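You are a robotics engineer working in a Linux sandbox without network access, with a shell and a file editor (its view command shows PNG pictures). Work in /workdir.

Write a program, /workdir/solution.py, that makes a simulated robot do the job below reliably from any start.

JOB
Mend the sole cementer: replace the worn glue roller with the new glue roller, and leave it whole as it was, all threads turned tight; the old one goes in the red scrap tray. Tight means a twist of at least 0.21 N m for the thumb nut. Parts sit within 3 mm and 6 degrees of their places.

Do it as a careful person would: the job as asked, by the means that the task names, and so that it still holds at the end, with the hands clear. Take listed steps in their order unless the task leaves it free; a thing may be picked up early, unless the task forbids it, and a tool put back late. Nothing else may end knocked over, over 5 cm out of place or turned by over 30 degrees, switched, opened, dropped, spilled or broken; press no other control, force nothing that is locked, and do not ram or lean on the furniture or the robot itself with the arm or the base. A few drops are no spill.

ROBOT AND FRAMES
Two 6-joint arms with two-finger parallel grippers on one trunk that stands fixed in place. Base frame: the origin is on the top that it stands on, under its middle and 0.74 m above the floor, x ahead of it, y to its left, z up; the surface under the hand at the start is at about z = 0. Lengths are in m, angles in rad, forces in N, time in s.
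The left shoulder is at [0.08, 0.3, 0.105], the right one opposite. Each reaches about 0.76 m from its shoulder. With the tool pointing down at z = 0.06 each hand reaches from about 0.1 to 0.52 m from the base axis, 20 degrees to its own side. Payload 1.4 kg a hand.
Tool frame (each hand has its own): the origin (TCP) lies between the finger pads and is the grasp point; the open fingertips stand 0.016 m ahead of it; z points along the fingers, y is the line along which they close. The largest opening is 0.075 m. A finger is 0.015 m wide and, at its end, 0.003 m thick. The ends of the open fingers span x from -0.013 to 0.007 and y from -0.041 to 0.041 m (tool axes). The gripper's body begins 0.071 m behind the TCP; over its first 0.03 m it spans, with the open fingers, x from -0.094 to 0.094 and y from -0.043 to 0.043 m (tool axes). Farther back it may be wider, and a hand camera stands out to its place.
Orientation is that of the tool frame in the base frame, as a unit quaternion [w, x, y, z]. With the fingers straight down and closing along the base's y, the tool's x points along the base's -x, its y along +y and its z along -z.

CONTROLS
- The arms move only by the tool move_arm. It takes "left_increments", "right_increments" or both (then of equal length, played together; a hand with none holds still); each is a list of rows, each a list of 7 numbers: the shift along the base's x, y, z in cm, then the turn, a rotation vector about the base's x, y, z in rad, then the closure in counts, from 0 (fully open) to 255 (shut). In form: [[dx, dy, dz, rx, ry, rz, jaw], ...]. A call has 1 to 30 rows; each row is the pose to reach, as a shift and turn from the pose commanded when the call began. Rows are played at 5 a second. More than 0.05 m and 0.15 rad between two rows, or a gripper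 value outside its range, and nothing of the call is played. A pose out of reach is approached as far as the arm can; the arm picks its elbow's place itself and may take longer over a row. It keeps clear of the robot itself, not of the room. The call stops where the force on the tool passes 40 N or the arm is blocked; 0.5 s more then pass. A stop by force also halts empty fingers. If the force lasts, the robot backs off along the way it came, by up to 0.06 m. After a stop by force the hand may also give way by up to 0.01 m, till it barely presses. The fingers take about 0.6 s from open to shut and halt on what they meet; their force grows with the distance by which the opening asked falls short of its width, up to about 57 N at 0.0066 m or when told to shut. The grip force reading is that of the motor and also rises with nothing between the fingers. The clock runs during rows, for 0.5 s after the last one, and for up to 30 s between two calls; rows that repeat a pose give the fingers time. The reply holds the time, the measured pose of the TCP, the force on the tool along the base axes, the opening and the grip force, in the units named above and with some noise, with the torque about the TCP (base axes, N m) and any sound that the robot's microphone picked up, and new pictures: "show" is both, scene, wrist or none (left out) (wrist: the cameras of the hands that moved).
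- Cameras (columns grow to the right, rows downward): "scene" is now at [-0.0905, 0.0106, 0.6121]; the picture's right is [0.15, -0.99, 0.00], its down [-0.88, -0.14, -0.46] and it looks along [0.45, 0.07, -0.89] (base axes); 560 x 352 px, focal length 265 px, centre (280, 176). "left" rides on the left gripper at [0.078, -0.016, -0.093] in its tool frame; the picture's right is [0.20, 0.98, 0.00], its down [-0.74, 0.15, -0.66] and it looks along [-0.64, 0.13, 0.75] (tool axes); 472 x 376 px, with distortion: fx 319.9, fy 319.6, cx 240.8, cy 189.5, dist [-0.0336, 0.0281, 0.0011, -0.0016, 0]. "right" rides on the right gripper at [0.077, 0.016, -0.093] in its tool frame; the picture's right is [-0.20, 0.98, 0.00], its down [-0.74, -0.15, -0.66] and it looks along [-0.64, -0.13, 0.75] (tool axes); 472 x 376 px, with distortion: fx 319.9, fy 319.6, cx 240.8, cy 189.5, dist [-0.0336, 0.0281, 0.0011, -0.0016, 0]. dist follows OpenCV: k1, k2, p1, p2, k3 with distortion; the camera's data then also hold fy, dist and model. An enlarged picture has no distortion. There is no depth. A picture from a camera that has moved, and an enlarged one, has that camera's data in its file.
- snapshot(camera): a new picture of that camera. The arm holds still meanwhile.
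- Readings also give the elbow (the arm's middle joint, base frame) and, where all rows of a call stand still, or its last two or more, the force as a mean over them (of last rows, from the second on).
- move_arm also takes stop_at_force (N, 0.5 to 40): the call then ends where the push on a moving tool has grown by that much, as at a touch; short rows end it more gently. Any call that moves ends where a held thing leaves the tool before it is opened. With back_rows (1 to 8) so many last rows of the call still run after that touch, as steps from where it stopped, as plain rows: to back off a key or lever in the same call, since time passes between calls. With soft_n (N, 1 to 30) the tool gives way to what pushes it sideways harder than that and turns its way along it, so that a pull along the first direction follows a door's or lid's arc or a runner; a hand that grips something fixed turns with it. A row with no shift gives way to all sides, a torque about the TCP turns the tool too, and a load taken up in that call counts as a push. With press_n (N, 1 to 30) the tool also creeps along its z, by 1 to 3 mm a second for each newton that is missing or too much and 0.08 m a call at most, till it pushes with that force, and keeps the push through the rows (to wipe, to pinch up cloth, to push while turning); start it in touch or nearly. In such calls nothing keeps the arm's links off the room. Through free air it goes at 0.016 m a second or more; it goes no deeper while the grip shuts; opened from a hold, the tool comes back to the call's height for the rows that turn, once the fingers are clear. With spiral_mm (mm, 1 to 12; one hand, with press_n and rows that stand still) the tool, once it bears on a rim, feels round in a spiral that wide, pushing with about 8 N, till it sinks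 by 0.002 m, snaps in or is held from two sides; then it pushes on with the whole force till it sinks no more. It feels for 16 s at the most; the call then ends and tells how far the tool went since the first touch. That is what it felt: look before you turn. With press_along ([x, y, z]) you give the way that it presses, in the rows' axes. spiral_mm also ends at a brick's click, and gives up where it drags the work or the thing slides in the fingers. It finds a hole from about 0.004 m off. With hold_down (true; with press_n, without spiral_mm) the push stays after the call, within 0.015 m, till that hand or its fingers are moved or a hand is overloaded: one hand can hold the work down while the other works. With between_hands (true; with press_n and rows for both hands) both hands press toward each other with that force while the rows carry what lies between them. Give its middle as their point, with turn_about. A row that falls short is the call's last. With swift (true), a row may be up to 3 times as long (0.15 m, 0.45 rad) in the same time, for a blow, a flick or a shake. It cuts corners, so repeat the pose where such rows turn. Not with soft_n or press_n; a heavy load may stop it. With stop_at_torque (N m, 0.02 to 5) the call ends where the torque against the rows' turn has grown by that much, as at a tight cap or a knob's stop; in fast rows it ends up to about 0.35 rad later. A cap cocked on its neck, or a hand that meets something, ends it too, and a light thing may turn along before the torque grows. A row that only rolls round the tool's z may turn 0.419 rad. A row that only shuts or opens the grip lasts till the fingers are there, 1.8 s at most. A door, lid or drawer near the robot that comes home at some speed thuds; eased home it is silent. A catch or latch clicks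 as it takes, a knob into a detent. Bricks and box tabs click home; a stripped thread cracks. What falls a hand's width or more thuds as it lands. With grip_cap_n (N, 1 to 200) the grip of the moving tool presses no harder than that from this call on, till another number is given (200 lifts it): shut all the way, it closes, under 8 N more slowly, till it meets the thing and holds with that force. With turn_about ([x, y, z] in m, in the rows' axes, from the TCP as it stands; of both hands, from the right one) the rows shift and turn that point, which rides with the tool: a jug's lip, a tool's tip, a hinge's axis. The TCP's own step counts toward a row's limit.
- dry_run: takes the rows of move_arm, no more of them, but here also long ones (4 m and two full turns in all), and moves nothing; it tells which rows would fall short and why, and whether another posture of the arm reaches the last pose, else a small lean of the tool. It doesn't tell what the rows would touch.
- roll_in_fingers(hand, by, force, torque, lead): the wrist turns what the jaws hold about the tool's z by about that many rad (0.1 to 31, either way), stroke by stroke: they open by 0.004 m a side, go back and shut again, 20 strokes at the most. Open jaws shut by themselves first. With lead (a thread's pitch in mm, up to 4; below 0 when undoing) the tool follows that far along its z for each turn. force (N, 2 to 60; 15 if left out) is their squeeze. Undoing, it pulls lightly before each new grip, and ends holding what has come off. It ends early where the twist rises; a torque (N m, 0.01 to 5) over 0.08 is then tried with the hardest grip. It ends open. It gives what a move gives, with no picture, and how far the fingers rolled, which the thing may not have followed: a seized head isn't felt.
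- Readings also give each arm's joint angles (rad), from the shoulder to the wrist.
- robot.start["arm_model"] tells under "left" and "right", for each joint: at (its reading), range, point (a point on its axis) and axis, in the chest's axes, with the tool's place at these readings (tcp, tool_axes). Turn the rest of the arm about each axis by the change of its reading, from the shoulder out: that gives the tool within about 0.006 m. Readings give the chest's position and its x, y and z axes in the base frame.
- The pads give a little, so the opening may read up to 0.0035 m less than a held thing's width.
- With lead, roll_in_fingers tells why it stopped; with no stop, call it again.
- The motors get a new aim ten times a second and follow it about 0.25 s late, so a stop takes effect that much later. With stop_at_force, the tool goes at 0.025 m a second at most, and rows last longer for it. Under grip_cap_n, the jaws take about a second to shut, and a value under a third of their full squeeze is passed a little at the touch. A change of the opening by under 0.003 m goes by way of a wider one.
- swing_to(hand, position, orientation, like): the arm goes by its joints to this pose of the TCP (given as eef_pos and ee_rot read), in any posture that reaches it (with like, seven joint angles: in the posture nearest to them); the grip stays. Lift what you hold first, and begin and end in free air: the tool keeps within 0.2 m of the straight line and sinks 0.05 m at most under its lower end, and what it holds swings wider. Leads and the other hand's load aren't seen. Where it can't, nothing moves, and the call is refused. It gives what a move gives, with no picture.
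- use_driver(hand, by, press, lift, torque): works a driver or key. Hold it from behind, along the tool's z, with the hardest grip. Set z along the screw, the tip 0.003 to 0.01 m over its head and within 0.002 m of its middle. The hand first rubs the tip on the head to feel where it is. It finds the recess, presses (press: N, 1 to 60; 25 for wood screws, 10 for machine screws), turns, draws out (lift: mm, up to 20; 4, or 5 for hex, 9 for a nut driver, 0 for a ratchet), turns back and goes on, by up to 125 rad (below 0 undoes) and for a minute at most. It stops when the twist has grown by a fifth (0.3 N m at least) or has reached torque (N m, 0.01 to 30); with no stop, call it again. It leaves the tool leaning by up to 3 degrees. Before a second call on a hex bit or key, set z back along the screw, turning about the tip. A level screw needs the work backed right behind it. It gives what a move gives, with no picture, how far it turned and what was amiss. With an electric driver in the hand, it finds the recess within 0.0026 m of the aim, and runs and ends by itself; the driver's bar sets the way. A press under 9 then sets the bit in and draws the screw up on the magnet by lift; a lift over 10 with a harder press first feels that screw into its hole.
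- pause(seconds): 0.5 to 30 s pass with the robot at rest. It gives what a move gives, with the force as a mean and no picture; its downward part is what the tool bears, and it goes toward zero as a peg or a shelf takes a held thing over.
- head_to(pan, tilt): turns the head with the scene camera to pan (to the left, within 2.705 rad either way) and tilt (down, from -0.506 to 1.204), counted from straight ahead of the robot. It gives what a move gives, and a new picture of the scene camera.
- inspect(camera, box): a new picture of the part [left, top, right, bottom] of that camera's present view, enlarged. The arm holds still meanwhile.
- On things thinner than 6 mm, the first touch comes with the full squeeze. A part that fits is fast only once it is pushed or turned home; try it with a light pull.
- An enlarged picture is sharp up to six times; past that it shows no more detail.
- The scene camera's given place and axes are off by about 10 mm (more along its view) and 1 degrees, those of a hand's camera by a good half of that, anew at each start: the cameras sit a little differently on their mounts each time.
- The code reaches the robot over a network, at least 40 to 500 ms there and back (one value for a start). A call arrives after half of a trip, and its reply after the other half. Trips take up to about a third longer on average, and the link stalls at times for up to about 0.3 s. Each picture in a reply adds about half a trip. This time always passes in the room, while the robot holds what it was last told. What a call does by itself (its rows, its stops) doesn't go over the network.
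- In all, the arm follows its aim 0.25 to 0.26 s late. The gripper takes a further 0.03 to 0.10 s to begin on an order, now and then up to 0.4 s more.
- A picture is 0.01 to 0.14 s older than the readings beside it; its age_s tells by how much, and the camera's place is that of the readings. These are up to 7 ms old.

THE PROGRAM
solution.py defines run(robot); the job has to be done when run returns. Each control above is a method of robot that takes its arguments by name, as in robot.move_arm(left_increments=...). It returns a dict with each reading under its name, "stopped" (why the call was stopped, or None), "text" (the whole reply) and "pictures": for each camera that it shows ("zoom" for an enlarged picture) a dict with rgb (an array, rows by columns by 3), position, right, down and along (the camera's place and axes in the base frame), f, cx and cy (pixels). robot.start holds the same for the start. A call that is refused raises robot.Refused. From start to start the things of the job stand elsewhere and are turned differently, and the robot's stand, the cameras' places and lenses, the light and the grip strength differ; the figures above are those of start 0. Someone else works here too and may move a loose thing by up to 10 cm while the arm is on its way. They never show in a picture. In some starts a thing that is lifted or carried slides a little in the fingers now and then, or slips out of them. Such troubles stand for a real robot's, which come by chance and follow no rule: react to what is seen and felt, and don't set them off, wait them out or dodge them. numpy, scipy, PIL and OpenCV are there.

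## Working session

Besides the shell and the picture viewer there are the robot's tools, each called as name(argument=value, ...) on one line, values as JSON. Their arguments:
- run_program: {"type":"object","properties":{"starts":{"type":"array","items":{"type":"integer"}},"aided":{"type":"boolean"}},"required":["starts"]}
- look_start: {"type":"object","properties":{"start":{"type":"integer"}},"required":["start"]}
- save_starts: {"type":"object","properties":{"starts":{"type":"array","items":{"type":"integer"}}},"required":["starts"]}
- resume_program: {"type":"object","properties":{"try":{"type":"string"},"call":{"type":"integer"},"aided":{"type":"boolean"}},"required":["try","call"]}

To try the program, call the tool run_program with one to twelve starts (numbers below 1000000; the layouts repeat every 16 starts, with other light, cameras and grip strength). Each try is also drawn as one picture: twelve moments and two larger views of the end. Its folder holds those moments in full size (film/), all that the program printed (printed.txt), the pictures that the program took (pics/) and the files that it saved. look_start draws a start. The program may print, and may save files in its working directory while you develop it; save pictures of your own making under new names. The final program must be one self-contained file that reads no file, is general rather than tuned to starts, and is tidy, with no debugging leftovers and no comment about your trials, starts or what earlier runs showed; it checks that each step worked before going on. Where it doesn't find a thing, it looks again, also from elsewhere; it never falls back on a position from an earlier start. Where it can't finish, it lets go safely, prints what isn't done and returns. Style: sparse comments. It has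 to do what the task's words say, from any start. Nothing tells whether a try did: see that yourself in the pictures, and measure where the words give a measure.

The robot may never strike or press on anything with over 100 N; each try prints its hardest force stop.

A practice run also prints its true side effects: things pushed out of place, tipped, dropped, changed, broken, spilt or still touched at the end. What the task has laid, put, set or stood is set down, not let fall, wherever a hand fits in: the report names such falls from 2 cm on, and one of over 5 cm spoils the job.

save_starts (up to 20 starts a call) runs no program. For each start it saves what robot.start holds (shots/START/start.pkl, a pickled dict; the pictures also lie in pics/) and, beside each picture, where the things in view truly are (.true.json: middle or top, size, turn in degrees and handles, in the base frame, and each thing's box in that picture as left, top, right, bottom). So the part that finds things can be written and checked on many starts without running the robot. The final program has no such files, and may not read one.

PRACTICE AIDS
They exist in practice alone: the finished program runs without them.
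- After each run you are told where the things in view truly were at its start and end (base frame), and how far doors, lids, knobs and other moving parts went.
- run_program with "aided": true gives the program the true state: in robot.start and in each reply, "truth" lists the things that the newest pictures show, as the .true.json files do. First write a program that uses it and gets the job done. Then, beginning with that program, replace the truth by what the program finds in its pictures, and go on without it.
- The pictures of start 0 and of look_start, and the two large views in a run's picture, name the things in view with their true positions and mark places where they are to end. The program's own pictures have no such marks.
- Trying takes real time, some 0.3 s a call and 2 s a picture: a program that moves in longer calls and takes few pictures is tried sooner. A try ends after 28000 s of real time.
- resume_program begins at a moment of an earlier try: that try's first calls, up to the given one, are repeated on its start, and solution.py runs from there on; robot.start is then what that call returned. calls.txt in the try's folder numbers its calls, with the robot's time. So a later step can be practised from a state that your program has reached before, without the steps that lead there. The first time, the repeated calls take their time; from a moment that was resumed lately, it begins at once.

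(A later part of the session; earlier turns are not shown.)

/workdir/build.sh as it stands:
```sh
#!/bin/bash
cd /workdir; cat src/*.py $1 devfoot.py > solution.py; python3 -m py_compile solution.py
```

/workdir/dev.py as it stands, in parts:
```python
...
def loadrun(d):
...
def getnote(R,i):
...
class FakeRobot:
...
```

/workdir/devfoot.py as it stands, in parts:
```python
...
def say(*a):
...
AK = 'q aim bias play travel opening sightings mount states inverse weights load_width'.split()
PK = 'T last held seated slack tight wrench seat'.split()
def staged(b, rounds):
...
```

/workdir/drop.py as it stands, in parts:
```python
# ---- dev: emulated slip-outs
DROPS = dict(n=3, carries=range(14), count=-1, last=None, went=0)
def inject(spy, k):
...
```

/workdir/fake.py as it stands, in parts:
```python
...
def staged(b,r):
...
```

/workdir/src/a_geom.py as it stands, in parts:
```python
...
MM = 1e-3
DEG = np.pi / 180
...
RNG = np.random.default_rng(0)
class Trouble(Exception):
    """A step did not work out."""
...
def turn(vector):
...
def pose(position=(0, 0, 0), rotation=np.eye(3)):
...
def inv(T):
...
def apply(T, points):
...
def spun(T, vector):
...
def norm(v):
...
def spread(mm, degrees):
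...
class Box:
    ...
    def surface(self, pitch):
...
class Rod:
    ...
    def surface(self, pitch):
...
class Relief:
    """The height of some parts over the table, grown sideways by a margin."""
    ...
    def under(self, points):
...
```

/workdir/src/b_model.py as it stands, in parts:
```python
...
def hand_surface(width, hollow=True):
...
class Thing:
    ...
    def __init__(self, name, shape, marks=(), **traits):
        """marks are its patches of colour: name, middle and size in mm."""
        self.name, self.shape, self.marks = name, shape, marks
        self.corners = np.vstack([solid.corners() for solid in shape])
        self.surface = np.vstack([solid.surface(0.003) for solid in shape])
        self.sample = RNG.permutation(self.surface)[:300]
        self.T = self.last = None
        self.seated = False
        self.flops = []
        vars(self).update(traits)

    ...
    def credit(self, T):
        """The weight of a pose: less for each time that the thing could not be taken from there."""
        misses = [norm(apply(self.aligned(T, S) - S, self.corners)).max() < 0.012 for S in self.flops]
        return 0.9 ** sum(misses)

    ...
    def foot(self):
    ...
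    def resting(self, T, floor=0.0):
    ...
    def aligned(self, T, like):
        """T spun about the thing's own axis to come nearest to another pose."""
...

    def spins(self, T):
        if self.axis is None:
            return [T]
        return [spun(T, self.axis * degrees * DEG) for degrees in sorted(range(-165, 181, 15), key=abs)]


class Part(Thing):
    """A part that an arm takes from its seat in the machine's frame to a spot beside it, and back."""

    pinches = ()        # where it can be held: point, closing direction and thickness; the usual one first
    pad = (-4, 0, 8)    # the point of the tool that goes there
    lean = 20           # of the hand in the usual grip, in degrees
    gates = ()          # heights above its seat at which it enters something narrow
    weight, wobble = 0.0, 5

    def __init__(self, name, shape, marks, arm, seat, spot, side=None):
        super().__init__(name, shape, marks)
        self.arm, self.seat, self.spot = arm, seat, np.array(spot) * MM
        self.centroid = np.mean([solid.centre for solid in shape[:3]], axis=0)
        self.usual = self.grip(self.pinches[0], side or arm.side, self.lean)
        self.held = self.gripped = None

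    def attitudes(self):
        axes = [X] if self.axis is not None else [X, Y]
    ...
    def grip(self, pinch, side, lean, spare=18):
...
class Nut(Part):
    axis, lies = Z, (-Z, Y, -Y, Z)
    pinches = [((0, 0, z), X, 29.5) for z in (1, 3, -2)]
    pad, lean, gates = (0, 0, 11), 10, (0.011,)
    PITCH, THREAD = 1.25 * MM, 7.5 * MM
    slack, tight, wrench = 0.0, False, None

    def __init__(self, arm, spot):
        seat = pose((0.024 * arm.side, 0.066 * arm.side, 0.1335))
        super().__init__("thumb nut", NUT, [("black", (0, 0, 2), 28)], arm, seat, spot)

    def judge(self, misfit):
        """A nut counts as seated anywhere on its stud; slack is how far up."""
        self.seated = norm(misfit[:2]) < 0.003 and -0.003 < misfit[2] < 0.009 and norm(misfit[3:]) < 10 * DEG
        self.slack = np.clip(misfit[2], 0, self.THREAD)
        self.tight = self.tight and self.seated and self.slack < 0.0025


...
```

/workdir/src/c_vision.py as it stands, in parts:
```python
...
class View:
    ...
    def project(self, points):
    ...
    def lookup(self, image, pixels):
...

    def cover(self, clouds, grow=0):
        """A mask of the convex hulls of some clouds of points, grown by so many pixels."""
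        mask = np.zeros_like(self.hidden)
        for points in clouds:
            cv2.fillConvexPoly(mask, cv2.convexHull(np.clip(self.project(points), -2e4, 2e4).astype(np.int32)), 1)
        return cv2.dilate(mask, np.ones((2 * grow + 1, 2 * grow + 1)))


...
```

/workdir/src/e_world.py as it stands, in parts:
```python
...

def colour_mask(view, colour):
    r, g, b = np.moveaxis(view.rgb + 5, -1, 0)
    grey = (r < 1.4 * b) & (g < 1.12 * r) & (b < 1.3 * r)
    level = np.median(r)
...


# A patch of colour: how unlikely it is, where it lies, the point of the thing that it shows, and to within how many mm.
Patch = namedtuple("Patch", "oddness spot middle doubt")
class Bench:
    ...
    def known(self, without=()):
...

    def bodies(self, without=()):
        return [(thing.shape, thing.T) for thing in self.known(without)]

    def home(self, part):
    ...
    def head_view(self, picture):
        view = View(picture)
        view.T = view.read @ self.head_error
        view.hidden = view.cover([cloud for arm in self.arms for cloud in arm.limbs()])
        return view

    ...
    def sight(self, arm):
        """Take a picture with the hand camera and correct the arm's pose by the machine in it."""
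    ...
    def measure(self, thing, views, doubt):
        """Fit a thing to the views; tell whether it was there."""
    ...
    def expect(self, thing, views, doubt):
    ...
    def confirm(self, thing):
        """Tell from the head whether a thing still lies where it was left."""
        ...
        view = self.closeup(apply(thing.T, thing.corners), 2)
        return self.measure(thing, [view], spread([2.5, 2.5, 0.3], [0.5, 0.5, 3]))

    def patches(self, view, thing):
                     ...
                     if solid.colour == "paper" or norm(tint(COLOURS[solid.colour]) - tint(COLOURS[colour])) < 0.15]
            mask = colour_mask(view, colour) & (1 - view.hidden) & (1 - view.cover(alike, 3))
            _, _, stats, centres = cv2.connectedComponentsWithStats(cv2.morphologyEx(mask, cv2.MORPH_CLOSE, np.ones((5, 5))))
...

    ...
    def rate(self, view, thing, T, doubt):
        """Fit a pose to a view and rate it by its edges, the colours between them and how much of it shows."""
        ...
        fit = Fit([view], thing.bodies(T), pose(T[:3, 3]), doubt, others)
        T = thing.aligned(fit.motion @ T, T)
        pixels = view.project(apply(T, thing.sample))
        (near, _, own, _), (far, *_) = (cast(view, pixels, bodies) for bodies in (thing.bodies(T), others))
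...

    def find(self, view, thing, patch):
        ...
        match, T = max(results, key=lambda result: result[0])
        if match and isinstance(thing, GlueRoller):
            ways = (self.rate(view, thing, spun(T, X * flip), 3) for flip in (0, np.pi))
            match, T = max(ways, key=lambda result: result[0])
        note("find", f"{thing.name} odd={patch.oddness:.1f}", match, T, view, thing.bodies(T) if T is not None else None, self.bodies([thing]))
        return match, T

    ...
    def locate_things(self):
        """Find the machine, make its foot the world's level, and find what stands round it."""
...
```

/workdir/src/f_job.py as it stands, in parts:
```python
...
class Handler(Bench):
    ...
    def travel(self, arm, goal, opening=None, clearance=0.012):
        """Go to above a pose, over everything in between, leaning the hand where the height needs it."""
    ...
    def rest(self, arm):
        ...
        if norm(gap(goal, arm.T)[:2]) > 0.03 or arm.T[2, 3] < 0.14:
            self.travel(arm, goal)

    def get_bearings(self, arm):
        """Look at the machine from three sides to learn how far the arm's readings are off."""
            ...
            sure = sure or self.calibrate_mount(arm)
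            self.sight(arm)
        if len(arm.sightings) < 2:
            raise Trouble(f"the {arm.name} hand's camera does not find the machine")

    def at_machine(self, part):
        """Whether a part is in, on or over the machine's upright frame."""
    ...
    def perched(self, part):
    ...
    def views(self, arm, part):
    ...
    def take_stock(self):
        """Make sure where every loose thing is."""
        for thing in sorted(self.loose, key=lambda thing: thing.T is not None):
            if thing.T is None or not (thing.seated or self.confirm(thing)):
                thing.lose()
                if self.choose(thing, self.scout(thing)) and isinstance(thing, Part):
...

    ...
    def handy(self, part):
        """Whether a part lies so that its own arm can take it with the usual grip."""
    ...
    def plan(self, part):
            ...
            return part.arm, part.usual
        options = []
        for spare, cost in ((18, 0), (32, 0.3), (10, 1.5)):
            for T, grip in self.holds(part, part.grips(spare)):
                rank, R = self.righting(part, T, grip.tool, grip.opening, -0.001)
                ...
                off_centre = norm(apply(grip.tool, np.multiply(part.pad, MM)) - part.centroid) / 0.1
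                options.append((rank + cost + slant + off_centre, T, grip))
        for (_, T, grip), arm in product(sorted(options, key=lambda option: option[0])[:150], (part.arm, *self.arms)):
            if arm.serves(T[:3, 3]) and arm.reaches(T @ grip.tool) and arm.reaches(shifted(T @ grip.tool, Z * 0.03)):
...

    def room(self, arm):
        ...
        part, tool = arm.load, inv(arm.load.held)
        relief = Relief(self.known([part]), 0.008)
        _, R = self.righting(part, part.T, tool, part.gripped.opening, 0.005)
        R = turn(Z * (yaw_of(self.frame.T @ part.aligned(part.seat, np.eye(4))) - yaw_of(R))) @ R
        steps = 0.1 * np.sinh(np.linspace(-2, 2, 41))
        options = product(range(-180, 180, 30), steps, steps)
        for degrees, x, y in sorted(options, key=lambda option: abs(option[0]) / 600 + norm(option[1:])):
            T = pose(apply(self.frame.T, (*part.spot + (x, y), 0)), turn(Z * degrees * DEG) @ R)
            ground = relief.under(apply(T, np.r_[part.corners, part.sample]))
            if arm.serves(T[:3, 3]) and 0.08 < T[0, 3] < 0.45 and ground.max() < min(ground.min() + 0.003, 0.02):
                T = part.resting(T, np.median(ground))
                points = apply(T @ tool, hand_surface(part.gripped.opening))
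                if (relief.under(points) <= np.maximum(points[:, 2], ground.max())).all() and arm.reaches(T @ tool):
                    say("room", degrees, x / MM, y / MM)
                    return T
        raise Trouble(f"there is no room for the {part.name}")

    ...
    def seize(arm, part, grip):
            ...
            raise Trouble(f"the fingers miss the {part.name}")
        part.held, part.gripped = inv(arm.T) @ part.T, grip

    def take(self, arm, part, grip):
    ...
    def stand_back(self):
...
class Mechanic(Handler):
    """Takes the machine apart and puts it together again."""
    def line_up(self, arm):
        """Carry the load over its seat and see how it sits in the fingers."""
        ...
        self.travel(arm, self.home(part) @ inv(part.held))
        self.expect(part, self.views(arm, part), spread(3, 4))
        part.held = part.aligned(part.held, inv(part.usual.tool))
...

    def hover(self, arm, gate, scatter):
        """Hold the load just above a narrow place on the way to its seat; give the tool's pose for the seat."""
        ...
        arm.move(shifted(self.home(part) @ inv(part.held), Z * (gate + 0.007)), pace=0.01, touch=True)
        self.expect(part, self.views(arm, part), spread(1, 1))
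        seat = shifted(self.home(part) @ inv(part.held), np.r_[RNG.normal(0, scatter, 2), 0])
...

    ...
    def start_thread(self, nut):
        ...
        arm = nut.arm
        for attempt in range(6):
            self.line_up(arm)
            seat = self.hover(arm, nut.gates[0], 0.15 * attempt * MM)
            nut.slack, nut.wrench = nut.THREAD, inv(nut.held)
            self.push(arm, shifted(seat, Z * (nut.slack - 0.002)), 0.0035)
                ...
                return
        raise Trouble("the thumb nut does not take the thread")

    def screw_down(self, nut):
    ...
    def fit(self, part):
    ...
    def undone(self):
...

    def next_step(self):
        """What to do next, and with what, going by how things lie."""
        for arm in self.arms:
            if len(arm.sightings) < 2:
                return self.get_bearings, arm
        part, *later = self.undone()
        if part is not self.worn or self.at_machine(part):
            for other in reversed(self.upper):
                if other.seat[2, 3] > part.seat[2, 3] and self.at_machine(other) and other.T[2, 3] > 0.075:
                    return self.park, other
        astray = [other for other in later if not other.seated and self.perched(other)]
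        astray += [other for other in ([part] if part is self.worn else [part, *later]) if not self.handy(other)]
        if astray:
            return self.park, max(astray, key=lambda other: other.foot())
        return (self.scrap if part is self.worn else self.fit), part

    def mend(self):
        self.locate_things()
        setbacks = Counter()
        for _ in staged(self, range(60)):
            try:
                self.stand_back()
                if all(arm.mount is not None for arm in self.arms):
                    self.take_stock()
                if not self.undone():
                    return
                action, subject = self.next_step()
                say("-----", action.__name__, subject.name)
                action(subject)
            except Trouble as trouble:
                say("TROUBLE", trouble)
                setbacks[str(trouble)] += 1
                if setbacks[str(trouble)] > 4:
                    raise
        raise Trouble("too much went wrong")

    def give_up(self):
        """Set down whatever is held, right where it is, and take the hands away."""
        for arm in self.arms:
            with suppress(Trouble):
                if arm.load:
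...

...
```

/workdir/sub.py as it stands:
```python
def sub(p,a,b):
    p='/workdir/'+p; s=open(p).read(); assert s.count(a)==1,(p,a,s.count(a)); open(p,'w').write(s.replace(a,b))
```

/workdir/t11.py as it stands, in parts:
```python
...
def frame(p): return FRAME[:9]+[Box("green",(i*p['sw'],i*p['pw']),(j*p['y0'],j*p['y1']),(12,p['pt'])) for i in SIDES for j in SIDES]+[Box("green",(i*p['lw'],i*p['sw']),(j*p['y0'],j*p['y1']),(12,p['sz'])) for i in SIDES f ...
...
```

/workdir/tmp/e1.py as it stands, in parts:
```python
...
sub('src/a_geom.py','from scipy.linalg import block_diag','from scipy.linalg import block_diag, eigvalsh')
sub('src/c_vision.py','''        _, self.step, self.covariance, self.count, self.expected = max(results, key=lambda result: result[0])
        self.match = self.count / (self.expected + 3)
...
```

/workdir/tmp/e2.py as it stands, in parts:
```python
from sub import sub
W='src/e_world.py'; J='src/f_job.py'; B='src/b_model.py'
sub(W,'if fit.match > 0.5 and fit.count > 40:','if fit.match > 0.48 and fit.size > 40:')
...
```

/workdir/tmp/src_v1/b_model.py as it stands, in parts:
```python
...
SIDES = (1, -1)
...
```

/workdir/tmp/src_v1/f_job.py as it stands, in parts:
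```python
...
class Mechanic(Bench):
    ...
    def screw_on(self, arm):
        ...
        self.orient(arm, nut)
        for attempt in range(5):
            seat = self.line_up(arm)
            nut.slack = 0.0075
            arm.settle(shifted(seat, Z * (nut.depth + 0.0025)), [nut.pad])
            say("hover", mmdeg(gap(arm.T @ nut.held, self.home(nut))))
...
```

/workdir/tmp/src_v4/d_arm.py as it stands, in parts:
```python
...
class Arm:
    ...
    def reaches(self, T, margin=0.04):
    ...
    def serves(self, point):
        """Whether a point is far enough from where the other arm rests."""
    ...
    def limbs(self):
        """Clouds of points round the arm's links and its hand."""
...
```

View /workdir/tmp/a.png

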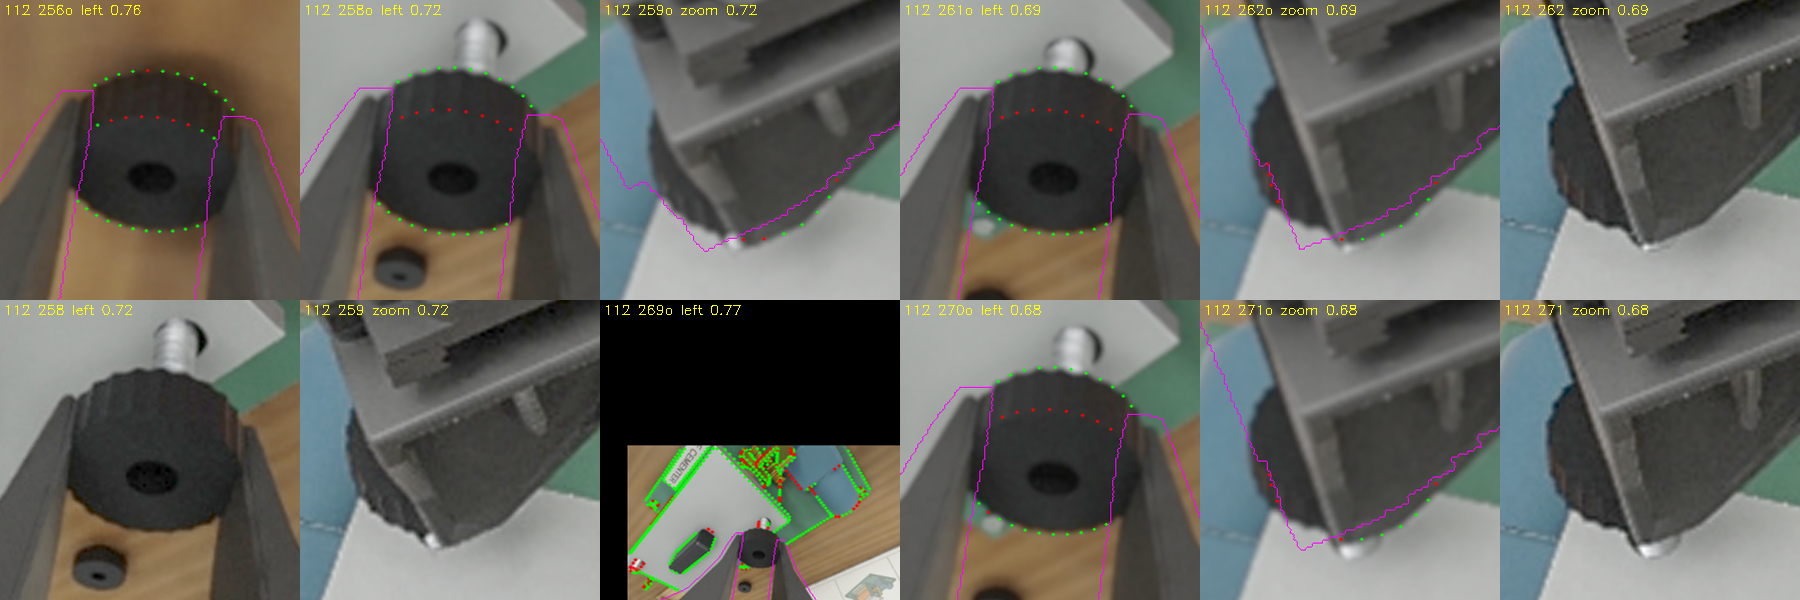

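```bash
cd /workdir; for f in runs/01[578]*/log.txt; do awk -v f=${f:14:3} '/-----/{a=$4" "$5} /slide/{print f, a, $0}' $f; done | python3 -c "
import sys,re,numpy as np
from collections import defaultdict
np.set_printoptions(precision=1,suppress=True,linewidth=200)
D=defaultdict(list)
for l in sys.stdin:
    v=np.array(l.split('[')[2].split(']')[0].split(),float); D[l.split()[1]].append((l.split()[0],v))
for k,x in D.items():
    a=np.array([v for _,v in x]); m=np.median(a,0); print(k,len(a),'median',m,'mad',1.5*np.median(abs(a-m),0)); seen=set()
    for s,v in x:
        if (abs(v-m)>[2,1,2,2,2.5,2]).any() and s not in seen: print('    ',s,v); seen.add(s)
"
```

```text
new 14 median [-0.3  0.1 -0.3 -0.2  0.  -0.2] mad [0.1 0.5 0.5 0.3 0.  0.3]
     118 [-0.1 -1.1 -0.4 -0.5  0.  -0.4]
     208 [-0.4  0.1  2.3  0.4  0.  -0.5]
gap 30 median [-0.1 -0.6 -1.   0.  -0.2  0. ] mad [0.4 0.9 1.  1.  0.3 0.2]
     112 [ 0.2  1.3 -0.4 -3.2  0.1 -0. ]
     113 [ 0.2 -5.5 -1.6  0.5 -0.  -0. ]
     114 [-0.6 -0.5 -0.1 -2.9 -0.6  0.4]
     116 [-0.2 -2.2 -1.5  0.7  0.1 -0.2]
     117 [-0.2 -2.3 -0.4 -0.5 -0.2 -0.1]
     118 [ 0.2 -1.5  1.2  1.2 -0.2  0.1]
     119 [ 0.3 -1.6 -0.   0.8  0.  -0. ]
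     200 [-0.5  0.5 -1.6  0.4 -0.4  0.4]
     201 [ 0.1 -3.5 -3.   0.6  0.1 -0.3]
     203 [ 0.  -1.1  1.4  2.6  0.2  0.3]
     207 [-0.  -2.5 -1.1  0.9  0.1  0.4]
     211 [-0.3 -2.1 -0.2 -3.3 -0.5 -0. ]
pressure 14 median [-0.2  1.2 -0.4 -0.5  0.  -0.2] mad [0.2 2.5 0.5 0.4 0.  0.3]
     112 [-0.4  4.5 -0.2 -0.7  0.  -0.4]
     113 [-0.1  3.   3.7 -1.4  0.  -0. ]
     114 [-0.3  8.9 -0.7 -1.5  0.   0. ]
     117 [-0.2  3.8  2.4 -1.2  0.  -0.2]
     118 [-0.2  0.1 -0.3  0.2  0.   0.3]
     119 [-0.2  2.7 -0.8 -0.5  0.   0. ]
     200 [-0.  -0.6 -0.5 -0.2  0.  -0. ]
     201 [ 0.  -0.9 -1.4 -0.5  0.  -0.5]
     202 [-0.1  0.  -0.6 -0.7  0.  -0.4]
     207 [ 0.1 -0.2 -0.2 -0.2  0.  -0.6]
     208 [-0.5  7.7  2.7 -5.   0.  -0.5]
     211 [-0.1 -0.  -0.8 -0.4  0.  -0.2]
bridge 13 median [ 0.2 -0.4 -0.5  0.1  0.7  0. ] mad [0.2 0.9 0.9 0.2 0.4 0.2]
     112 [ 0.4 -2.5  0.1 -1.1  0.9 -0. ]
     117 [ 0.   1.6 -0.5  0.   0.3  0. ]
     200 [ 0.8  1.2  0.2 -0.1  1.6  0. ]
     208 [ 0.2  1.2 -0.3  0.4  0.4  0.1]
thumb 88 median [-0.2  0.3  3.1  0.2  0.2  0. ] mad [0.1 1.6 0.3 1.6 0.4 0. ]
     112 [0.1 2.7 3.7 3.6 0.8 0. ]
     113 [-0.1  1.9 -1.9 -0.2  0.2  0. ]
     114 [-0.4  0.6 -1.  -0.3  0.1  0. ]
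     116 [-0.2  0.4 -0.8 -0.3 -0.1  0. ]
     117 [-0.2  1.1 -0.7 -0.3 -0.6  0. ]
     118 [-0.1  0.3  0.8  0.3  0.   0. ]
     119 [-0.2  1.4  1.2 -0.2 -0.1  0. ]
     200 [ 0.  -1.4  1.8 -0.6  0.4  0. ]
     201 [-0.2  1.4  2.9  0.5  0.3  0. ]
     202 [-0.3  1.4 -1.  -0.1 -0.1  0. ]
     203 [-0.1  1.2  0.4  0.1 -0.2  0. ]
     208 [-0.3 -0.7 -0.5  0.5  0.6  0. ]
     211 [-0.1  0.9 -0.6 -0.  -0.1  0. ]
```

```bash
cd /workdir; cat > tmp/e3.py <<'EOF'
from sub import sub
W='src/e_world.py'; J='src/f_job.py'; B='src/b_model.py'
sub(W,'''for cloud in arm.limbs()])''','''for cloud in arm.limbs()], round(0.005 * view.f))''')
sub(B,'self.flops = []','self.tries = []')
sub(B,'for S in self.flops]','for S in self.tries]')
sub(B,'''    weight, wobble = 0.0, 5
''','''    creep = 3           # by how many mm it is taken to shift in the fingers
    weight, wobble = 0.0, 5
''')
sub(B,'''    pad, lean, gates = (0, 0, 11), 10, (0.011,)''','''    pad, lean, gates, creep = (0, 0, 11), 10, (0.011,), 1''')
sub(J,'''self.expect(part, self.views(arm, part), spread(3, 4))''','''self.expect(part, self.views(arm, part), part.creep * spread(1, 1.3))''')
sub(J,'''self.expect(part, self.views(arm, part), spread(1, 1))''','''self.expect(part, self.views(arm, part), part.creep * spread(0.4, 0.4))''')
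sub(J,'''            self.travel(arm, goal)

''','''            self.travel(arm, goal, clearance=0.045 if self.missing() else 0.012)

''')
sub(W,'''    def bodies(self, without=()):
''','''    def missing(self):
        return [thing for thing in self.loose if thing.T is None]

    def bodies(self, without=()):
''')
sub(J,'''            if thing.T is None or not (thing.seated or self.confirm(thing)):
''','''            if not thing.seated and (thing.T is None or thing.tries or not self.confirm(thing)):
''')
sub(J,'''        options = []
        for spare, cost in ((18, 0), (32, 0.3), (10, 1.5)):
''','''        options, whim = [], 0.3 * part.mishaps
        for spare, cost in ((18, 0), (32, 0.3), (10, 1.5)):
''')
sub(J,'''                options.append((rank + cost + slant + off_centre, T, grip))
''','''                options.append((rank + cost + slant + off_centre + (grip.width < 6) + whim * RNG.random(), T, grip))
''')
sub(B,'''        self.held = self.gripped = None
''','''        self.held = self.gripped = None
        self.mishaps = 0
''')
sub(J,'''        relief = Relief(self.known([part]), 0.008)
''','''        relief = Relief(self.known([part]), 0.008)
        crowd = Relief([other for other in self.known([part]) if other in self.loose], 0.016)
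''')
sub(J,'''        options = product(range(-180, 180, 30), steps, steps)
        for degrees, x, y in sorted(options, key=lambda option: abs(option[0]) / 600 + norm(option[1:])):
            T = pose(apply(self.frame.T, (*part.spot + (x, y), 0)), turn(Z * degrees * DEG) @ R)
            ground = relief.under(apply(T, np.r_[part.corners, part.sample]))
            if arm.serves(T[:3, 3]) and 0.08 < T[0, 3] < 0.45 and ground.max() < min(ground.min() + 0.003, 0.02):
                T = part.resting(T, np.median(ground))
                points = apply(T @ tool, hand_surface(part.gripped.opening))
                if (relief.under(points) <= np.maximum(points[:, 2], ground.max())).all() and arm.reaches(T @ tool):
                    say("room", degrees, x / MM, y / MM)
                    return T
''','''        options = sorted(product(np.arange(-180, 180, 30) * DEG, steps, steps),
                         key=lambda option: 0.1 * abs(option[0]) + np.hypot(*option[1:]))
        for choosy, (yaw, x, y) in product((True, False), options):
            place, spin = apply(self.frame.T, (*part.spot + (x, y), 0)), turn(Z * yaw)
            footprint = apply(pose(place, spin @ R), np.r_[part.corners, part.sample])
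            ground = relief.under(footprint)
            if crowd.under(footprint).any() or ground.max() > min(ground.min() + 0.003, 0.02):
                continue
            T = part.resting(pose(place, spin @ R), np.median(ground))
            points = apply(T @ tool, hand_surface(part.gripped.opening))
            grasps = [(arm, T @ tool), (part.arm, pose(T[:3, 3], spin @ self.home(part)[:3, :3]) @ part.usual.tool)]
            if 0.08 < place[0] < 0.45 and (relief.under(points) <= np.maximum(points[:, 2], ground.max())).all():
                if all(who.serves(place) and who.reaches(grasp) for who, grasp in grasps[:1 + choosy]):
                    say("room", choosy, yaw / DEG, x / MM, y / MM)
                    return T
''')
sub(J,'''        part.held, part.gripped = inv(arm.T) @ part.T, grip
''','''        part.held, part.gripped, part.tries = inv(arm.T) @ part.T, grip, []
''')
sub(J,'''        for attempt in range(6):
            self.line_up(arm)
            seat = self.hover(arm, nut.gates[0], 0.15 * attempt * MM)
''','''        for attempt in range(5):
            self.line_up(arm)
            seat = self.hover(arm, nut.gates[0], 0.35 * attempt * MM)
''')
sub(J,'''        raise Trouble("the thumb nut does not take the thread")
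''','''        if nut.last is not None:    # once out of sight, it may have turned over unnoticed
            nut.held = nut.held @ pose(Z * 0.005, turn(X * np.pi))
        raise Trouble("the thumb nut does not take the thread")
''')
s=open(J).read()
a=s.index('    def next_step(self):'); b=s.index('    def give_up(self):')
s=s[:a]+'''    def next_step(self):
        """What to do next, and with which part, going by how things lie."""
        part = self.undone()[0]
        astray = [other for other in self.undone() if other.T is not None and not other.seated
                  and (other is not part and self.perched(other) or not self.handy(other))]
        urgent = [other for other in astray if not self.at_machine(other) and len(other.tries) < 2]
        if not urgent:
            if self.missing():
                raise Trouble(f"the {self.missing()[0].name} is nowhere to be seen")
            if part is not self.worn or self.at_machine(part):
                for other in reversed(self.upper):
                    if other.seat[2, 3] > part.seat[2, 3] and self.at_machine(other) and other.T[2, 3] > 0.075:
                        return self.park, other
        if astray:
            return self.park, max(urgent or astray, key=lambda other: other.foot() - 0.02 * len(other.tries))
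        return (self.scrap if part is self.worn else self.fit), part

    def step(self):
        """Take stock and do one thing; tell whether there was anything left to do."""
        self.stand_back()
        for arm in self.arms:
            if len(arm.sightings) < 2:
                self.get_bearings(arm)
        self.take_stock()
        if not self.undone():
            return False
        action, part = self.next_step()
        say("-----", action.__name__, part.name)
        part.tries.append(part.T)
        part.handled += 1
        action(part)
        return True

    def mend(self):
        self.locate_things()
        setbacks = Counter()
        for _ in staged(self, range(50)):
            try:
                if not self.step():
                    return
            except Trouble as trouble:
                say("TROUBLE", trouble)
                setbacks[str(trouble)] += 1
                if setbacks[str(trouble)] > 4:
                    raise
        raise Trouble("too much went wrong")

'''+s[b:]
open(J,'w').write(s)
sub(J,'whim = [], 0.3 * part.mishaps','whim = [], 0.3 * max(part.handled - 3, 0)')
sub(B,'self.mishaps = 0','self.handled = 0')
sub(J,'''            self.sight(arm)
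        if len(arm.sightings) < 2:
''','''            self.sight(arm)
        self.rest(arm)
        if len(arm.sightings) < 2:
''')
EOF
PYTHONPATH=. python3 tmp/e3.py; export OMP_NUM_THREADS=1; (python3 t16.py $(seq 1000 1029) > tmp/t16a.txt 2>&1 &) ; timeout 570 python3 fake.py 1003 > tmp/fake1.txt 2>&1; grep -- "-----\|TROUB\|room\|hits\|Trace\|Error\|calls\|replaced" tmp/fake1.txt | cut -c1-100; cat tmp/t16a.txt
```

```text
----- park thumb nut
room True 0.0 0.0 0.0
----- park thumb nut
room True 0.0 10.016675001984412 0.0
----- park bridge plate
room True 0.0 0.0 0.0
----- park pressure roller
      SIM load hits pressure roller -0.014513269809156792
room True 0.0 0.0 0.0
      SIM hand hits -1.2 [ 166.6 -179.3   37.9]
----- park gap block
room True 0.0 10.016675001984412 0.0
----- park gap block
      SIM load hits gap block -0.02890279846862394
      SIM load hits gap block -0.01925640030976314
room True 0.0 0.0 0.0
----- scrap worn glue roller
      SIM load hits worn glue roller -0.06190743097265056
      SIM load hits worn glue roller -0.05771697337003978
      SIM load hits worn glue roller -0.05162775115967434
      SIM load hits worn glue roller -0.026931168325015395
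      SIM load hits worn glue roller -0.009420974011492528
      SIM load hits worn glue roller -0.016322528092893474
      SIM load hits worn glue roller -0.023842540595699818
      SIM load hits worn glue roller -0.031343351787962354
      SIM load hits worn glue roller -0.02849684074419838
      SIM load hits worn glue roller -0.03390302395310492
      SIM load hits worn glue roller -0.010077873243872382
      SIM load hits worn glue roller -0.016801566340142113
      SIM load hits worn glue roller -0.022791643331089587
      SIM load hits worn glue roller -0.01906344633198681
----- fit new glue roller
----- fit gap block
----- fit gap block
----- fit pressure roller
----- fit bridge plate
----- fit thumb nut
----- fit thumb nut
The glue roller is replaced, both thumb nuts are tight and the worn roller lies in the scrap tray.
calls 728 time 137.9253444671631
Traceback (most recent call last):
  File "/workdir/t16.py", line 21, in <module>
    try: b.locate_things(); b.choose(b.tray,b.survey(b.tray))
         ~~~~~~~~~~~~~~~^^
  File "/workdir/src/e_world.py", line 298, in locate_things
    self.choose(thing, self.survey(thing))
    ~~~~~~~~~~~^^^^^^^^^^^^^^^^^^^^^^^^^^^
  File "/workdir/src/e_world.py", line 272, in choose
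    for count, (match, T) in enumerate(candidates):
                             ~~~~~~~~~^^^^^^^^^^^^
  File "/workdir/src/e_world.py", line 264, in survey
    view = self.face(middle)
  File "/workdir/src/e_world.py", line 70, in face
    self.head_error = inv(self.wide.read) @ self.registered(self.wide, 5).T
                                            ~~~~~~~~~~~~~~~^^^^^^^^^^^^^^
  File "/workdir/src/e_world.py", line 126, in registered
    note("watch", mm, fit.match, pose(fit.step[:3], turn(fit.step[3:])))
    ~~~~^^^^^^^^^^^^^^^^^^^^^^^^^^^^^^^^^^^^^^^^^^^^^^^^^^^^^^^^^^^^^^^^
  File "/workdir/t16.py", line 18, in <lambda>
    dev.note=lambda kind,name,match,*a: L.append('%s %.2f'%(name[:4],match))
                                                            ~~~~^^^^
TypeError: 'int' object is not subscriptable
```

```bash
cd /workdir; export OMP_NUM_THREADS=1; sed -i "s/dev.note=lambda kind,name,match,\*a: L.append/dev.note=lambda kind,name,match,*a: kind!='watch' and L.append/" t16.py; (python3 t16.py $(seq 1000 1015) > tmp/t16a.txt 2>&1 &) ; python3 t16.py $(seq 1016 1031) > tmp/t16b.txt 2>&1; sleep 10; cat tmp/t16a.txt tmp/t16b.txt | tr -s ' ' | cut -c1-170
```

```text
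1000 f 222 [ 1 -4 0 1] [-2 -2 4 0] [ -2 0 -17 0] sole 0.78 0.77 crad 0.52 crad 0.63 crad 0.63 leaf 0.74 scra 0.63 scra 0.66 8s
1001 f 280 [ 0 -3 0 -1] [ 4 -4 0 0] [-4 -3 -5 0] sole 0.81 0.81 crad 0.60 crad 0.55 crad 0.54 leaf 0.82 scra 0.71 9s
1002 f 258 [ 0 -3 0 0] [-1 -5 3 0] [ 0 1 -17 0] sole 0.78 0.78 crad 0.58 crad 0.53 crad 0.12 crad 0.58 crad 0.40 leaf 0.63 leaf 0.03 scra 0.68 9s
1003 f 271 [-1 -2 0 -2] [-1 -4 0 1] [ 2 0 -17 -1] sole 0.68 0.79 crad 0.53 crad 0.52 crad 0.53 leaf 0.71 scra 0.61 scra 0.69 10s
1004 f 247 [ 0 -2 0 1] [-2 -1 0 0] [ 2 0 -17 -4] sole 0.06 sole 0.78 0.80 crad 0.72 leaf 0.77 scra 0.45 scra 0.39 10s
1005 f 209 [-3 -2 0 3] [-8 -1 8 0] None sole 0.82 0.78 crad 0.58 crad 0.70 leaf 0.58 leaf 0.03 leaf 0.69 scra 0.41 9s
1006 f 209 [-3 0 0 1] [-3 -3 0 0] None sole 0.67 0.77 crad 0.49 crad 0.33 crad 0.52 crad 0.56 crad 0.31 leaf 0.71 scra 0.41 scra 0.40 scra 0.36 12s
1007 f 240 [-1 -4 0 0] [-2 -3 0 0] [ 8 11 -17 -6] sole 0.80 0.79 crad 0.57 crad 0.43 crad 0.54 crad 0.06 crad 0.53 crad 0.35 leaf 0.57 leaf 0.08 leaf 0.59 leaf 0.25 leaf 
1008 f 289 [-1 -3 0 1] [ 0 -4 3 0] [ 1 2 -17 0] sole 0.80 0.80 crad 0.64 leaf 0.92 scra 0.44 scra 0.46 9s
1009 f 236 [ -2 -1 0 182] [-1 -2 0 0] None sole 0.80 0.79 crad 0.54 crad 0.60 crad 0.53 leaf 0.74 scra 0.18 scra 0.16 10s
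1010 f 247 [-1 -1 0 3] [-5 0 3 0] [ 2 0 -17 -2] sole 0.78 0.81 crad 0.28 crad 0.64 leaf 0.80 scra 0.53 scra 0.51 10s
1011 f 280 [ 0 -4 0 0] [-8 -2 8 0] [ 0 0 -17 0] sole 0.80 0.79 crad 0.58 crad 0.29 crad 0.17 crad 0.23 crad 0.75 leaf 0.79 scra 0.73 11s
1012 f 230 [-3 -3 0 1] [-1 0 0 0] [ 5 1 -17 -1] sole 0.81 0.80 crad 0.60 crad 0.28 crad 0.06 crad 0.22 crad 0.53 crad 0.25 leaf 0.60 leaf 0.08 leaf 0.32 leaf 0.60 leaf 0.
1013 f 242 [-1 -2 0 0] [-2 -3 3 0] [ 3 2 -17 0] sole 0.83 0.83 crad 0.55 crad 0.55 crad 0.57 leaf 0.67 scra 0.50 scra 0.51 11s
1014 f 261 [ -1 -2 0 182] [-1 -5 4 0] [ 2 0 -17 0] sole 0.80 0.80 crad 0.52 crad 0.49 crad 0.13 crad 0.51 leaf 0.67 scra 0.65 11s
1015 f 280 [-1 -2 0 -1] [-2 -2 3 0] [ -1 0 -17 0] sole 0.82 0.82 crad 0.65 leaf 0.91 scra 0.53 scra 0.57 9s
1016 f 269 [ 0 -3 0 0] [-3 -3 4 0] [ 0 1 -17 0] sole 0.83 0.82 crad 0.72 leaf 0.92 scra 0.76 6s
1017 f 275 [ 0 -4 0 0] [ 1 -4 0 0] [ 2 0 -17 0] sole 0.80 0.79 crad 0.74 leaf 0.85 scra 0.49 scra 0.51 8s
1018 f 237 [ 0 -1 0 4] [-1 -3 0 1] [ 0 0 -17 0] sole 0.02 sole 0.77 0.79 crad 0.67 leaf 0.67 scra 0.66 10s
1019 f 248 [-1 -3 0 1] [-1 -4 0 1] [ 3 2 -17 0] sole 0.82 0.81 crad 0.59 crad 0.58 crad 0.57 leaf 0.72 scra 0.66 8s
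1020 f 223 [0 0 0 1] [-4 1 4 0] None sole 0.61 sole 0.08 sole 0.63 0.79 crad 0.56 crad 0.59 crad 0.58 leaf 0.61 leaf 0.11 leaf 0.60 leaf 0.21 scra 0.17 scra 0.16 scra 0.3
1021 f 233 [-2 -3 0 0] [-2 -8 7 0] None sole 0.81 0.81 crad 0.63 crad 0.69 leaf 0.52 leaf 0.23 leaf 0.52 leaf 0.24 leaf 0.10 leaf 0.57 leaf 0.23 leaf 0.26 scra 0.25 scra 
1022 f 275 [ 0 -4 0 -1] [ 3 -5 0 0] [ 0 0 -17 0] sole 0.79 0.79 crad 0.66 leaf 0.69 scra 0.75 7s
1023 f 273 [ 0 -4 0 0] [-3 -5 5 0] [ 0 7 -17 -1] sole 0.81 0.80 crad 0.75 leaf 0.62 leaf 0.11 leaf 0.58 scra 0.58 scra 0.57 10s
1024 f 250 [0 1 0 2] [-2 -1 3 0] [ -3 -1 -17 0] sole 0.57 sole 0.61 sole 0.05 sole 0.53 sole 0.56 0.78 crad 0.70 leaf 0.75 scra 0.54 scra 0.57 22s
1025 f 226 [-3 -2 0 2] [ 0 -4 0 1] None sole 0.82 0.82 crad 0.61 crad 0.57 crad 0.11 crad 0.54 leaf 0.63 leaf 0.02 leaf 0.24 scra 0.24 scra 0.33 14s
1026 f 241 [-2 1 0 2] [-3 1 0 0] None sole 0.56 sole 0.55 sole 0.06 sole 0.57 sole 0.54 sole 0.50 sole 0.48 sole 0.52 sole 0.46 0.78 crad 0.49 crad 0.54 crad 0.05 crad 0.
1027 f 209 [-1 -4 0 4] [-2 -3 4 0] [ 2 1 -17 0] sole 0.00 sole 0.83 0.82 crad 0.66 leaf 0.73 scra 0.70 10s
1028 f 230 [-2 -3 0 3] [-3 -3 6 0] [ -4 -1 -17 0] sole 0.83 0.83 crad 0.66 leaf 0.65 scra 0.71 6s
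1029 f 282 [ 0 -3 0 0] [-3 -4 5 0] [ -1 0 -17 1] sole 0.02 sole 0.81 0.81 crad 0.72 leaf 0.92 scra 0.53 scra 0.48 12s
1030 f 251 [ 0 -2 0 0] [-2 -4 4 0] [ 0 1 -17 1] sole 0.80 0.81 crad 0.56 crad 0.56 crad 0.57 leaf 0.70 scra 0.68 10s
1031 f 280 [ 1 -5 0 0] [-1 -3 2 0] [ -3 -3 -17 -1] sole 0.82 0.82 crad 0.60 crad 0.60 crad 0.12 crad 0.62 leaf 0.82 scra 0.53 scra 0.53 12s
```

```bash
cd /workdir; cat > tmp/e4.py <<'EOF'
from sub import sub
W='src/e_world.py'; J='src/f_job.py'; B='src/b_model.py'
sub(W,'''        if match and isinstance(thing, GlueRoller):
            ways = (self.rate(view, thing, spun(T, X * flip), 3) for flip in (0, np.pi))
            match, T = max(ways, key=lambda result: result[0])
''','')
sub(W,'''        T = thing.aligned(fit.motion @ T, T)
        pixels''','''        T = thing.way_round(thing.aligned(fit.motion @ T, T), view)
        pixels''')
sub(W,'''        return self.measure(thing, [view], spread([2.5, 2.5, 0.3], [0.5, 0.5, 3]))
''','''        there = self.measure(thing, [view], spread([2.5, 2.5, 0.3], [0.5, 0.5, 3]))
        thing.T = thing.way_round(thing.T, view)
        return there
''')
sub(B,'''    def spins(self, T):
''','''    def way_round(self, T, view):
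        """T or its reverse, for a thing whose ends can only be told apart by colour."""
        return T

    def spins(self, T):
''')
open(B,'a').write('''
    def way_round(self, T, view):
        brass, gear = view.mask("brass"), self.shape[-1].surface(0.003)
        here, there = (view.lookup(brass, view.project(apply(T, gear * (1, side, 1)))).mean() for side in SIDES)
        say("gear %.2f %.2f" % (here, there))
        return spun(T, Z * np.pi) if there > here + 0.15 else T
''')
s=open(W).read(); a=s.index('def colour_mask'); b=s.index('# A patch of colour'); open(W,'w').write(s[:a]+s[b:])
sub(W,'colour_mask(view, colour) & (1 - view.hidden) &','view.mask(colour) &')
sub('src/c_vision.py','''    def cover(self, clouds, grow=0):
''','''    def mask(self, colour):
        r, g, b = np.moveaxis(self.rgb + 5, -1, 0)
        grey = (r < 1.4 * b) & (g < 1.12 * r) & (b < 1.3 * r)
        level = np.median(r)
        masks = dict(green=(g > 1.25 * r) & (g > 1.1 * b), red=(r > 2.4 * g) & (g < 1.5 * b),
                     orange=(r > 1.85 * g) & (g > 1.7 * b), brass=(g > 2.6 * b) & (r < 2.2 * g),
                     black=grey & (r < 0.6 * level), plate=grey & (r > 0.8 * level), steel=grey & (r > 0.6 * level))
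        return masks[colour] & (1 - self.hidden)

    def cover(self, clouds, grow=0):
''')
EOF
PYTHONPATH=. python3 tmp/e4.py; cat > t29.py <<'EOF'
from dev import *
import dev
out=[]
dev.say=lambda s: out.append(s[5:])
b=Mechanic(FakeRobot(pickle.load(open('shots/1000/start.pkl','rb'))))
for d in sorted(glob.glob('runs/01[78]*')):
    R=loadrun(d[5:]); out.clear()
    for nm in('new','worn'):
        idx=[i for i,n in enumerate(R['notes']) if n['kind']=='measure' and n['name'].startswith(nm) and n['cam']=='zoom']
        for i in idx[:8:3]:
            v,B,O=getnote(R,i); b.new.way_round(B[0][1],v)
    print(d[-3:],' | '.join(out))
EOF
python3 t29.py
```

```text
112 0.74 0.00 | 0.71 0.00 | 0.73 0.00 | 0.13 0.00 | 0.29 0.00 | 0.29 0.00
113 0.71 0.00 | 0.65 0.00 | 0.68 0.00 | 0.26 0.00 | 0.35 0.00 | 0.33 0.00
114 0.70 0.00 | 0.76 0.00 | 0.78 0.00 | 0.33 0.00 | 0.29 0.00 | 0.32 0.00
115 0.57 0.00 | 0.62 0.00 | 0.62 0.00 | 0.24 0.00 | 0.21 0.00 | 0.20 0.00
116 0.58 0.00 | 0.54 0.00 | 0.53 0.00 | 0.15 0.00 | 0.21 0.00 | 0.20 0.00
117 0.68 0.00 | 0.65 0.00 | 0.66 0.00 | 0.16 0.00 | 0.29 0.00 | 0.28 0.00
118 0.58 0.00 | 0.61 0.00 | 0.61 0.00 | 0.09 0.00 | 0.38 0.00 | 0.41 0.00
119 0.70 0.00 | 0.70 0.00 | 0.65 0.00 | 0.22 0.00 | 0.31 0.00 | 0.32 0.00
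200 0.73 0.00 | 0.67 0.00 | 0.71 0.00 | 0.21 0.00 | 0.46 0.00 | 0.43 0.00
201 0.78 0.00 | 0.77 0.00 | 0.76 0.00 | 0.18 0.00 | 0.31 0.00 | 0.43 0.00
202 0.38 0.00 | 0.66 0.00 | 0.64 0.00 | 0.22 0.00 | 0.17 0.00 | 0.20 0.00
203 0.67 0.00 | 0.69 0.00 | 0.65 0.00 | 0.22 0.00 | 0.20 0.00 | 0.16 0.00
204 0.74 0.00 | 0.76 0.00 | 0.74 0.00 | 0.17 0.00 | 0.45 0.00
205 0.46 0.00 | 0.58 0.00 | 0.61 0.00
206 0.55 0.00 | 0.70 0.00 | 0.67 0.00 | 0.20 0.00 | 0.68 0.01
207 0.49 0.00 | 0.68 0.00 | 0.70 0.00 | 0.10 0.00 | 0.25 0.00 | 0.33 0.00
208 0.57 0.00 | 0.46 0.00 | 0.49 0.00 | 0.15 0.00 | 0.26 0.00 | 0.21 0.00
209 0.62 0.00 | 0.59 0.00 | 0.56 0.00 | 0.21 0.00 | 0.00 0.16 | 0.00 0.09
210 0.67 0.00 | 0.59 0.00 | 0.57 0.00
211 0.50 0.00 | 0.78 0.00 | 0.71 0.00 | 0.22 0.00 | 0.38 0.00 | 0.41 0.00
```

```bash
cd /workdir; sed -i "s/PK = 'T last held seated slack tight wrench seat'/PK = 'T last held seated slack tight wrench seat tries handled'/" devfoot.py; sed -i 's/DROPS = dict(n=3/DROPS = dict(n=2/' drop.py; python3 - <<'EOF'
from sub import sub
sub('src/b_model.py','''        say("gear %.2f %.2f" % (here, there))\n''','')
EOF
export OMP_NUM_THREADS=1; (timeout 550 python3 fake.py 1003 "(7,(300,190),(0,1,0),30)" "(2,(330,-10),(0,0,-1),140)" > tmp/fake1.txt 2>&1 &); timeout 550 python3 fake.py 1004 "(3,(250,-90),(0,-1,0),70)" "(1,(330,200),(0,0,-1),50)" > tmp/fake2.txt 2>&1; sleep 20; for f in 1 2; do grep -- "-----\|TROUB\|room\|Trace\|Error\|calls\|replaced\|Not fin" tmp/fake$f.txt | cut -c1-70 | tr '\n' ';' | sed 's/-----//g'; echo; done
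```

```text
 park thumb nut;room True 0.0 0.0 0.0; park thumb nut;room True 0.0 10.016675001984412 0.0;TROUBLE the thumb nut slipped out of the fingers; park thumb nut;room True -59.99999999999999 0.0 -30.452029344714244; park bridge plate;room True 0.0 0.0 0.0; park pressure roller;room True 0.0 0.0 0.0; park gap block;room True 0.0 10.016675001984412 0.0; park gap block;room True 0.0 0.0 0.0; scrap worn glue roller; fit new glue roller;TROUBLE the fingers miss the new glue roller; park thumb nut;TROUBLE the thumb nut lies where no hand can take it; park new glue roller;room True 0.0 190.43015014515348 -133.56474701241768; fit new glue roller; fit gap block; fit gap block;
 park thumb nut;room True 0.0 0.0 0.0; park thumb nut;room True 0.0 10.016675001984412 0.0; park bridge plate;room True 0.0 0.0 0.0; park pressure roller;room True 0.0 0.0 0.0; park gap block;room True 0.0 10.016675001984412 0.0; park gap block;room True 0.0 0.0 0.0;TROUBLE the gap block slipped out of the fingers; park gap block;room True 0.0 0.0 0.0; scrap worn glue roller;TROUBLE the worn glue roller slipped out of the fingers; scrap worn glue roller; fit new glue roller; fit gap block; fit gap block; fit pressure roller; fit bridge plate; fit thumb nut; fit thumb nut;The glue roller is replaced, both thumb nuts are tight and the worn ro;calls 795 time 172.76947236061096;
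```

```bash
cd /workdir; tail -2 tmp/fake1.txt; ./build.sh drop.py
```

```text
   measure bridge plate n=103 0.88 [-0.   0.  -0.   0.   0.1  0. ]
   recall thumb nut
```

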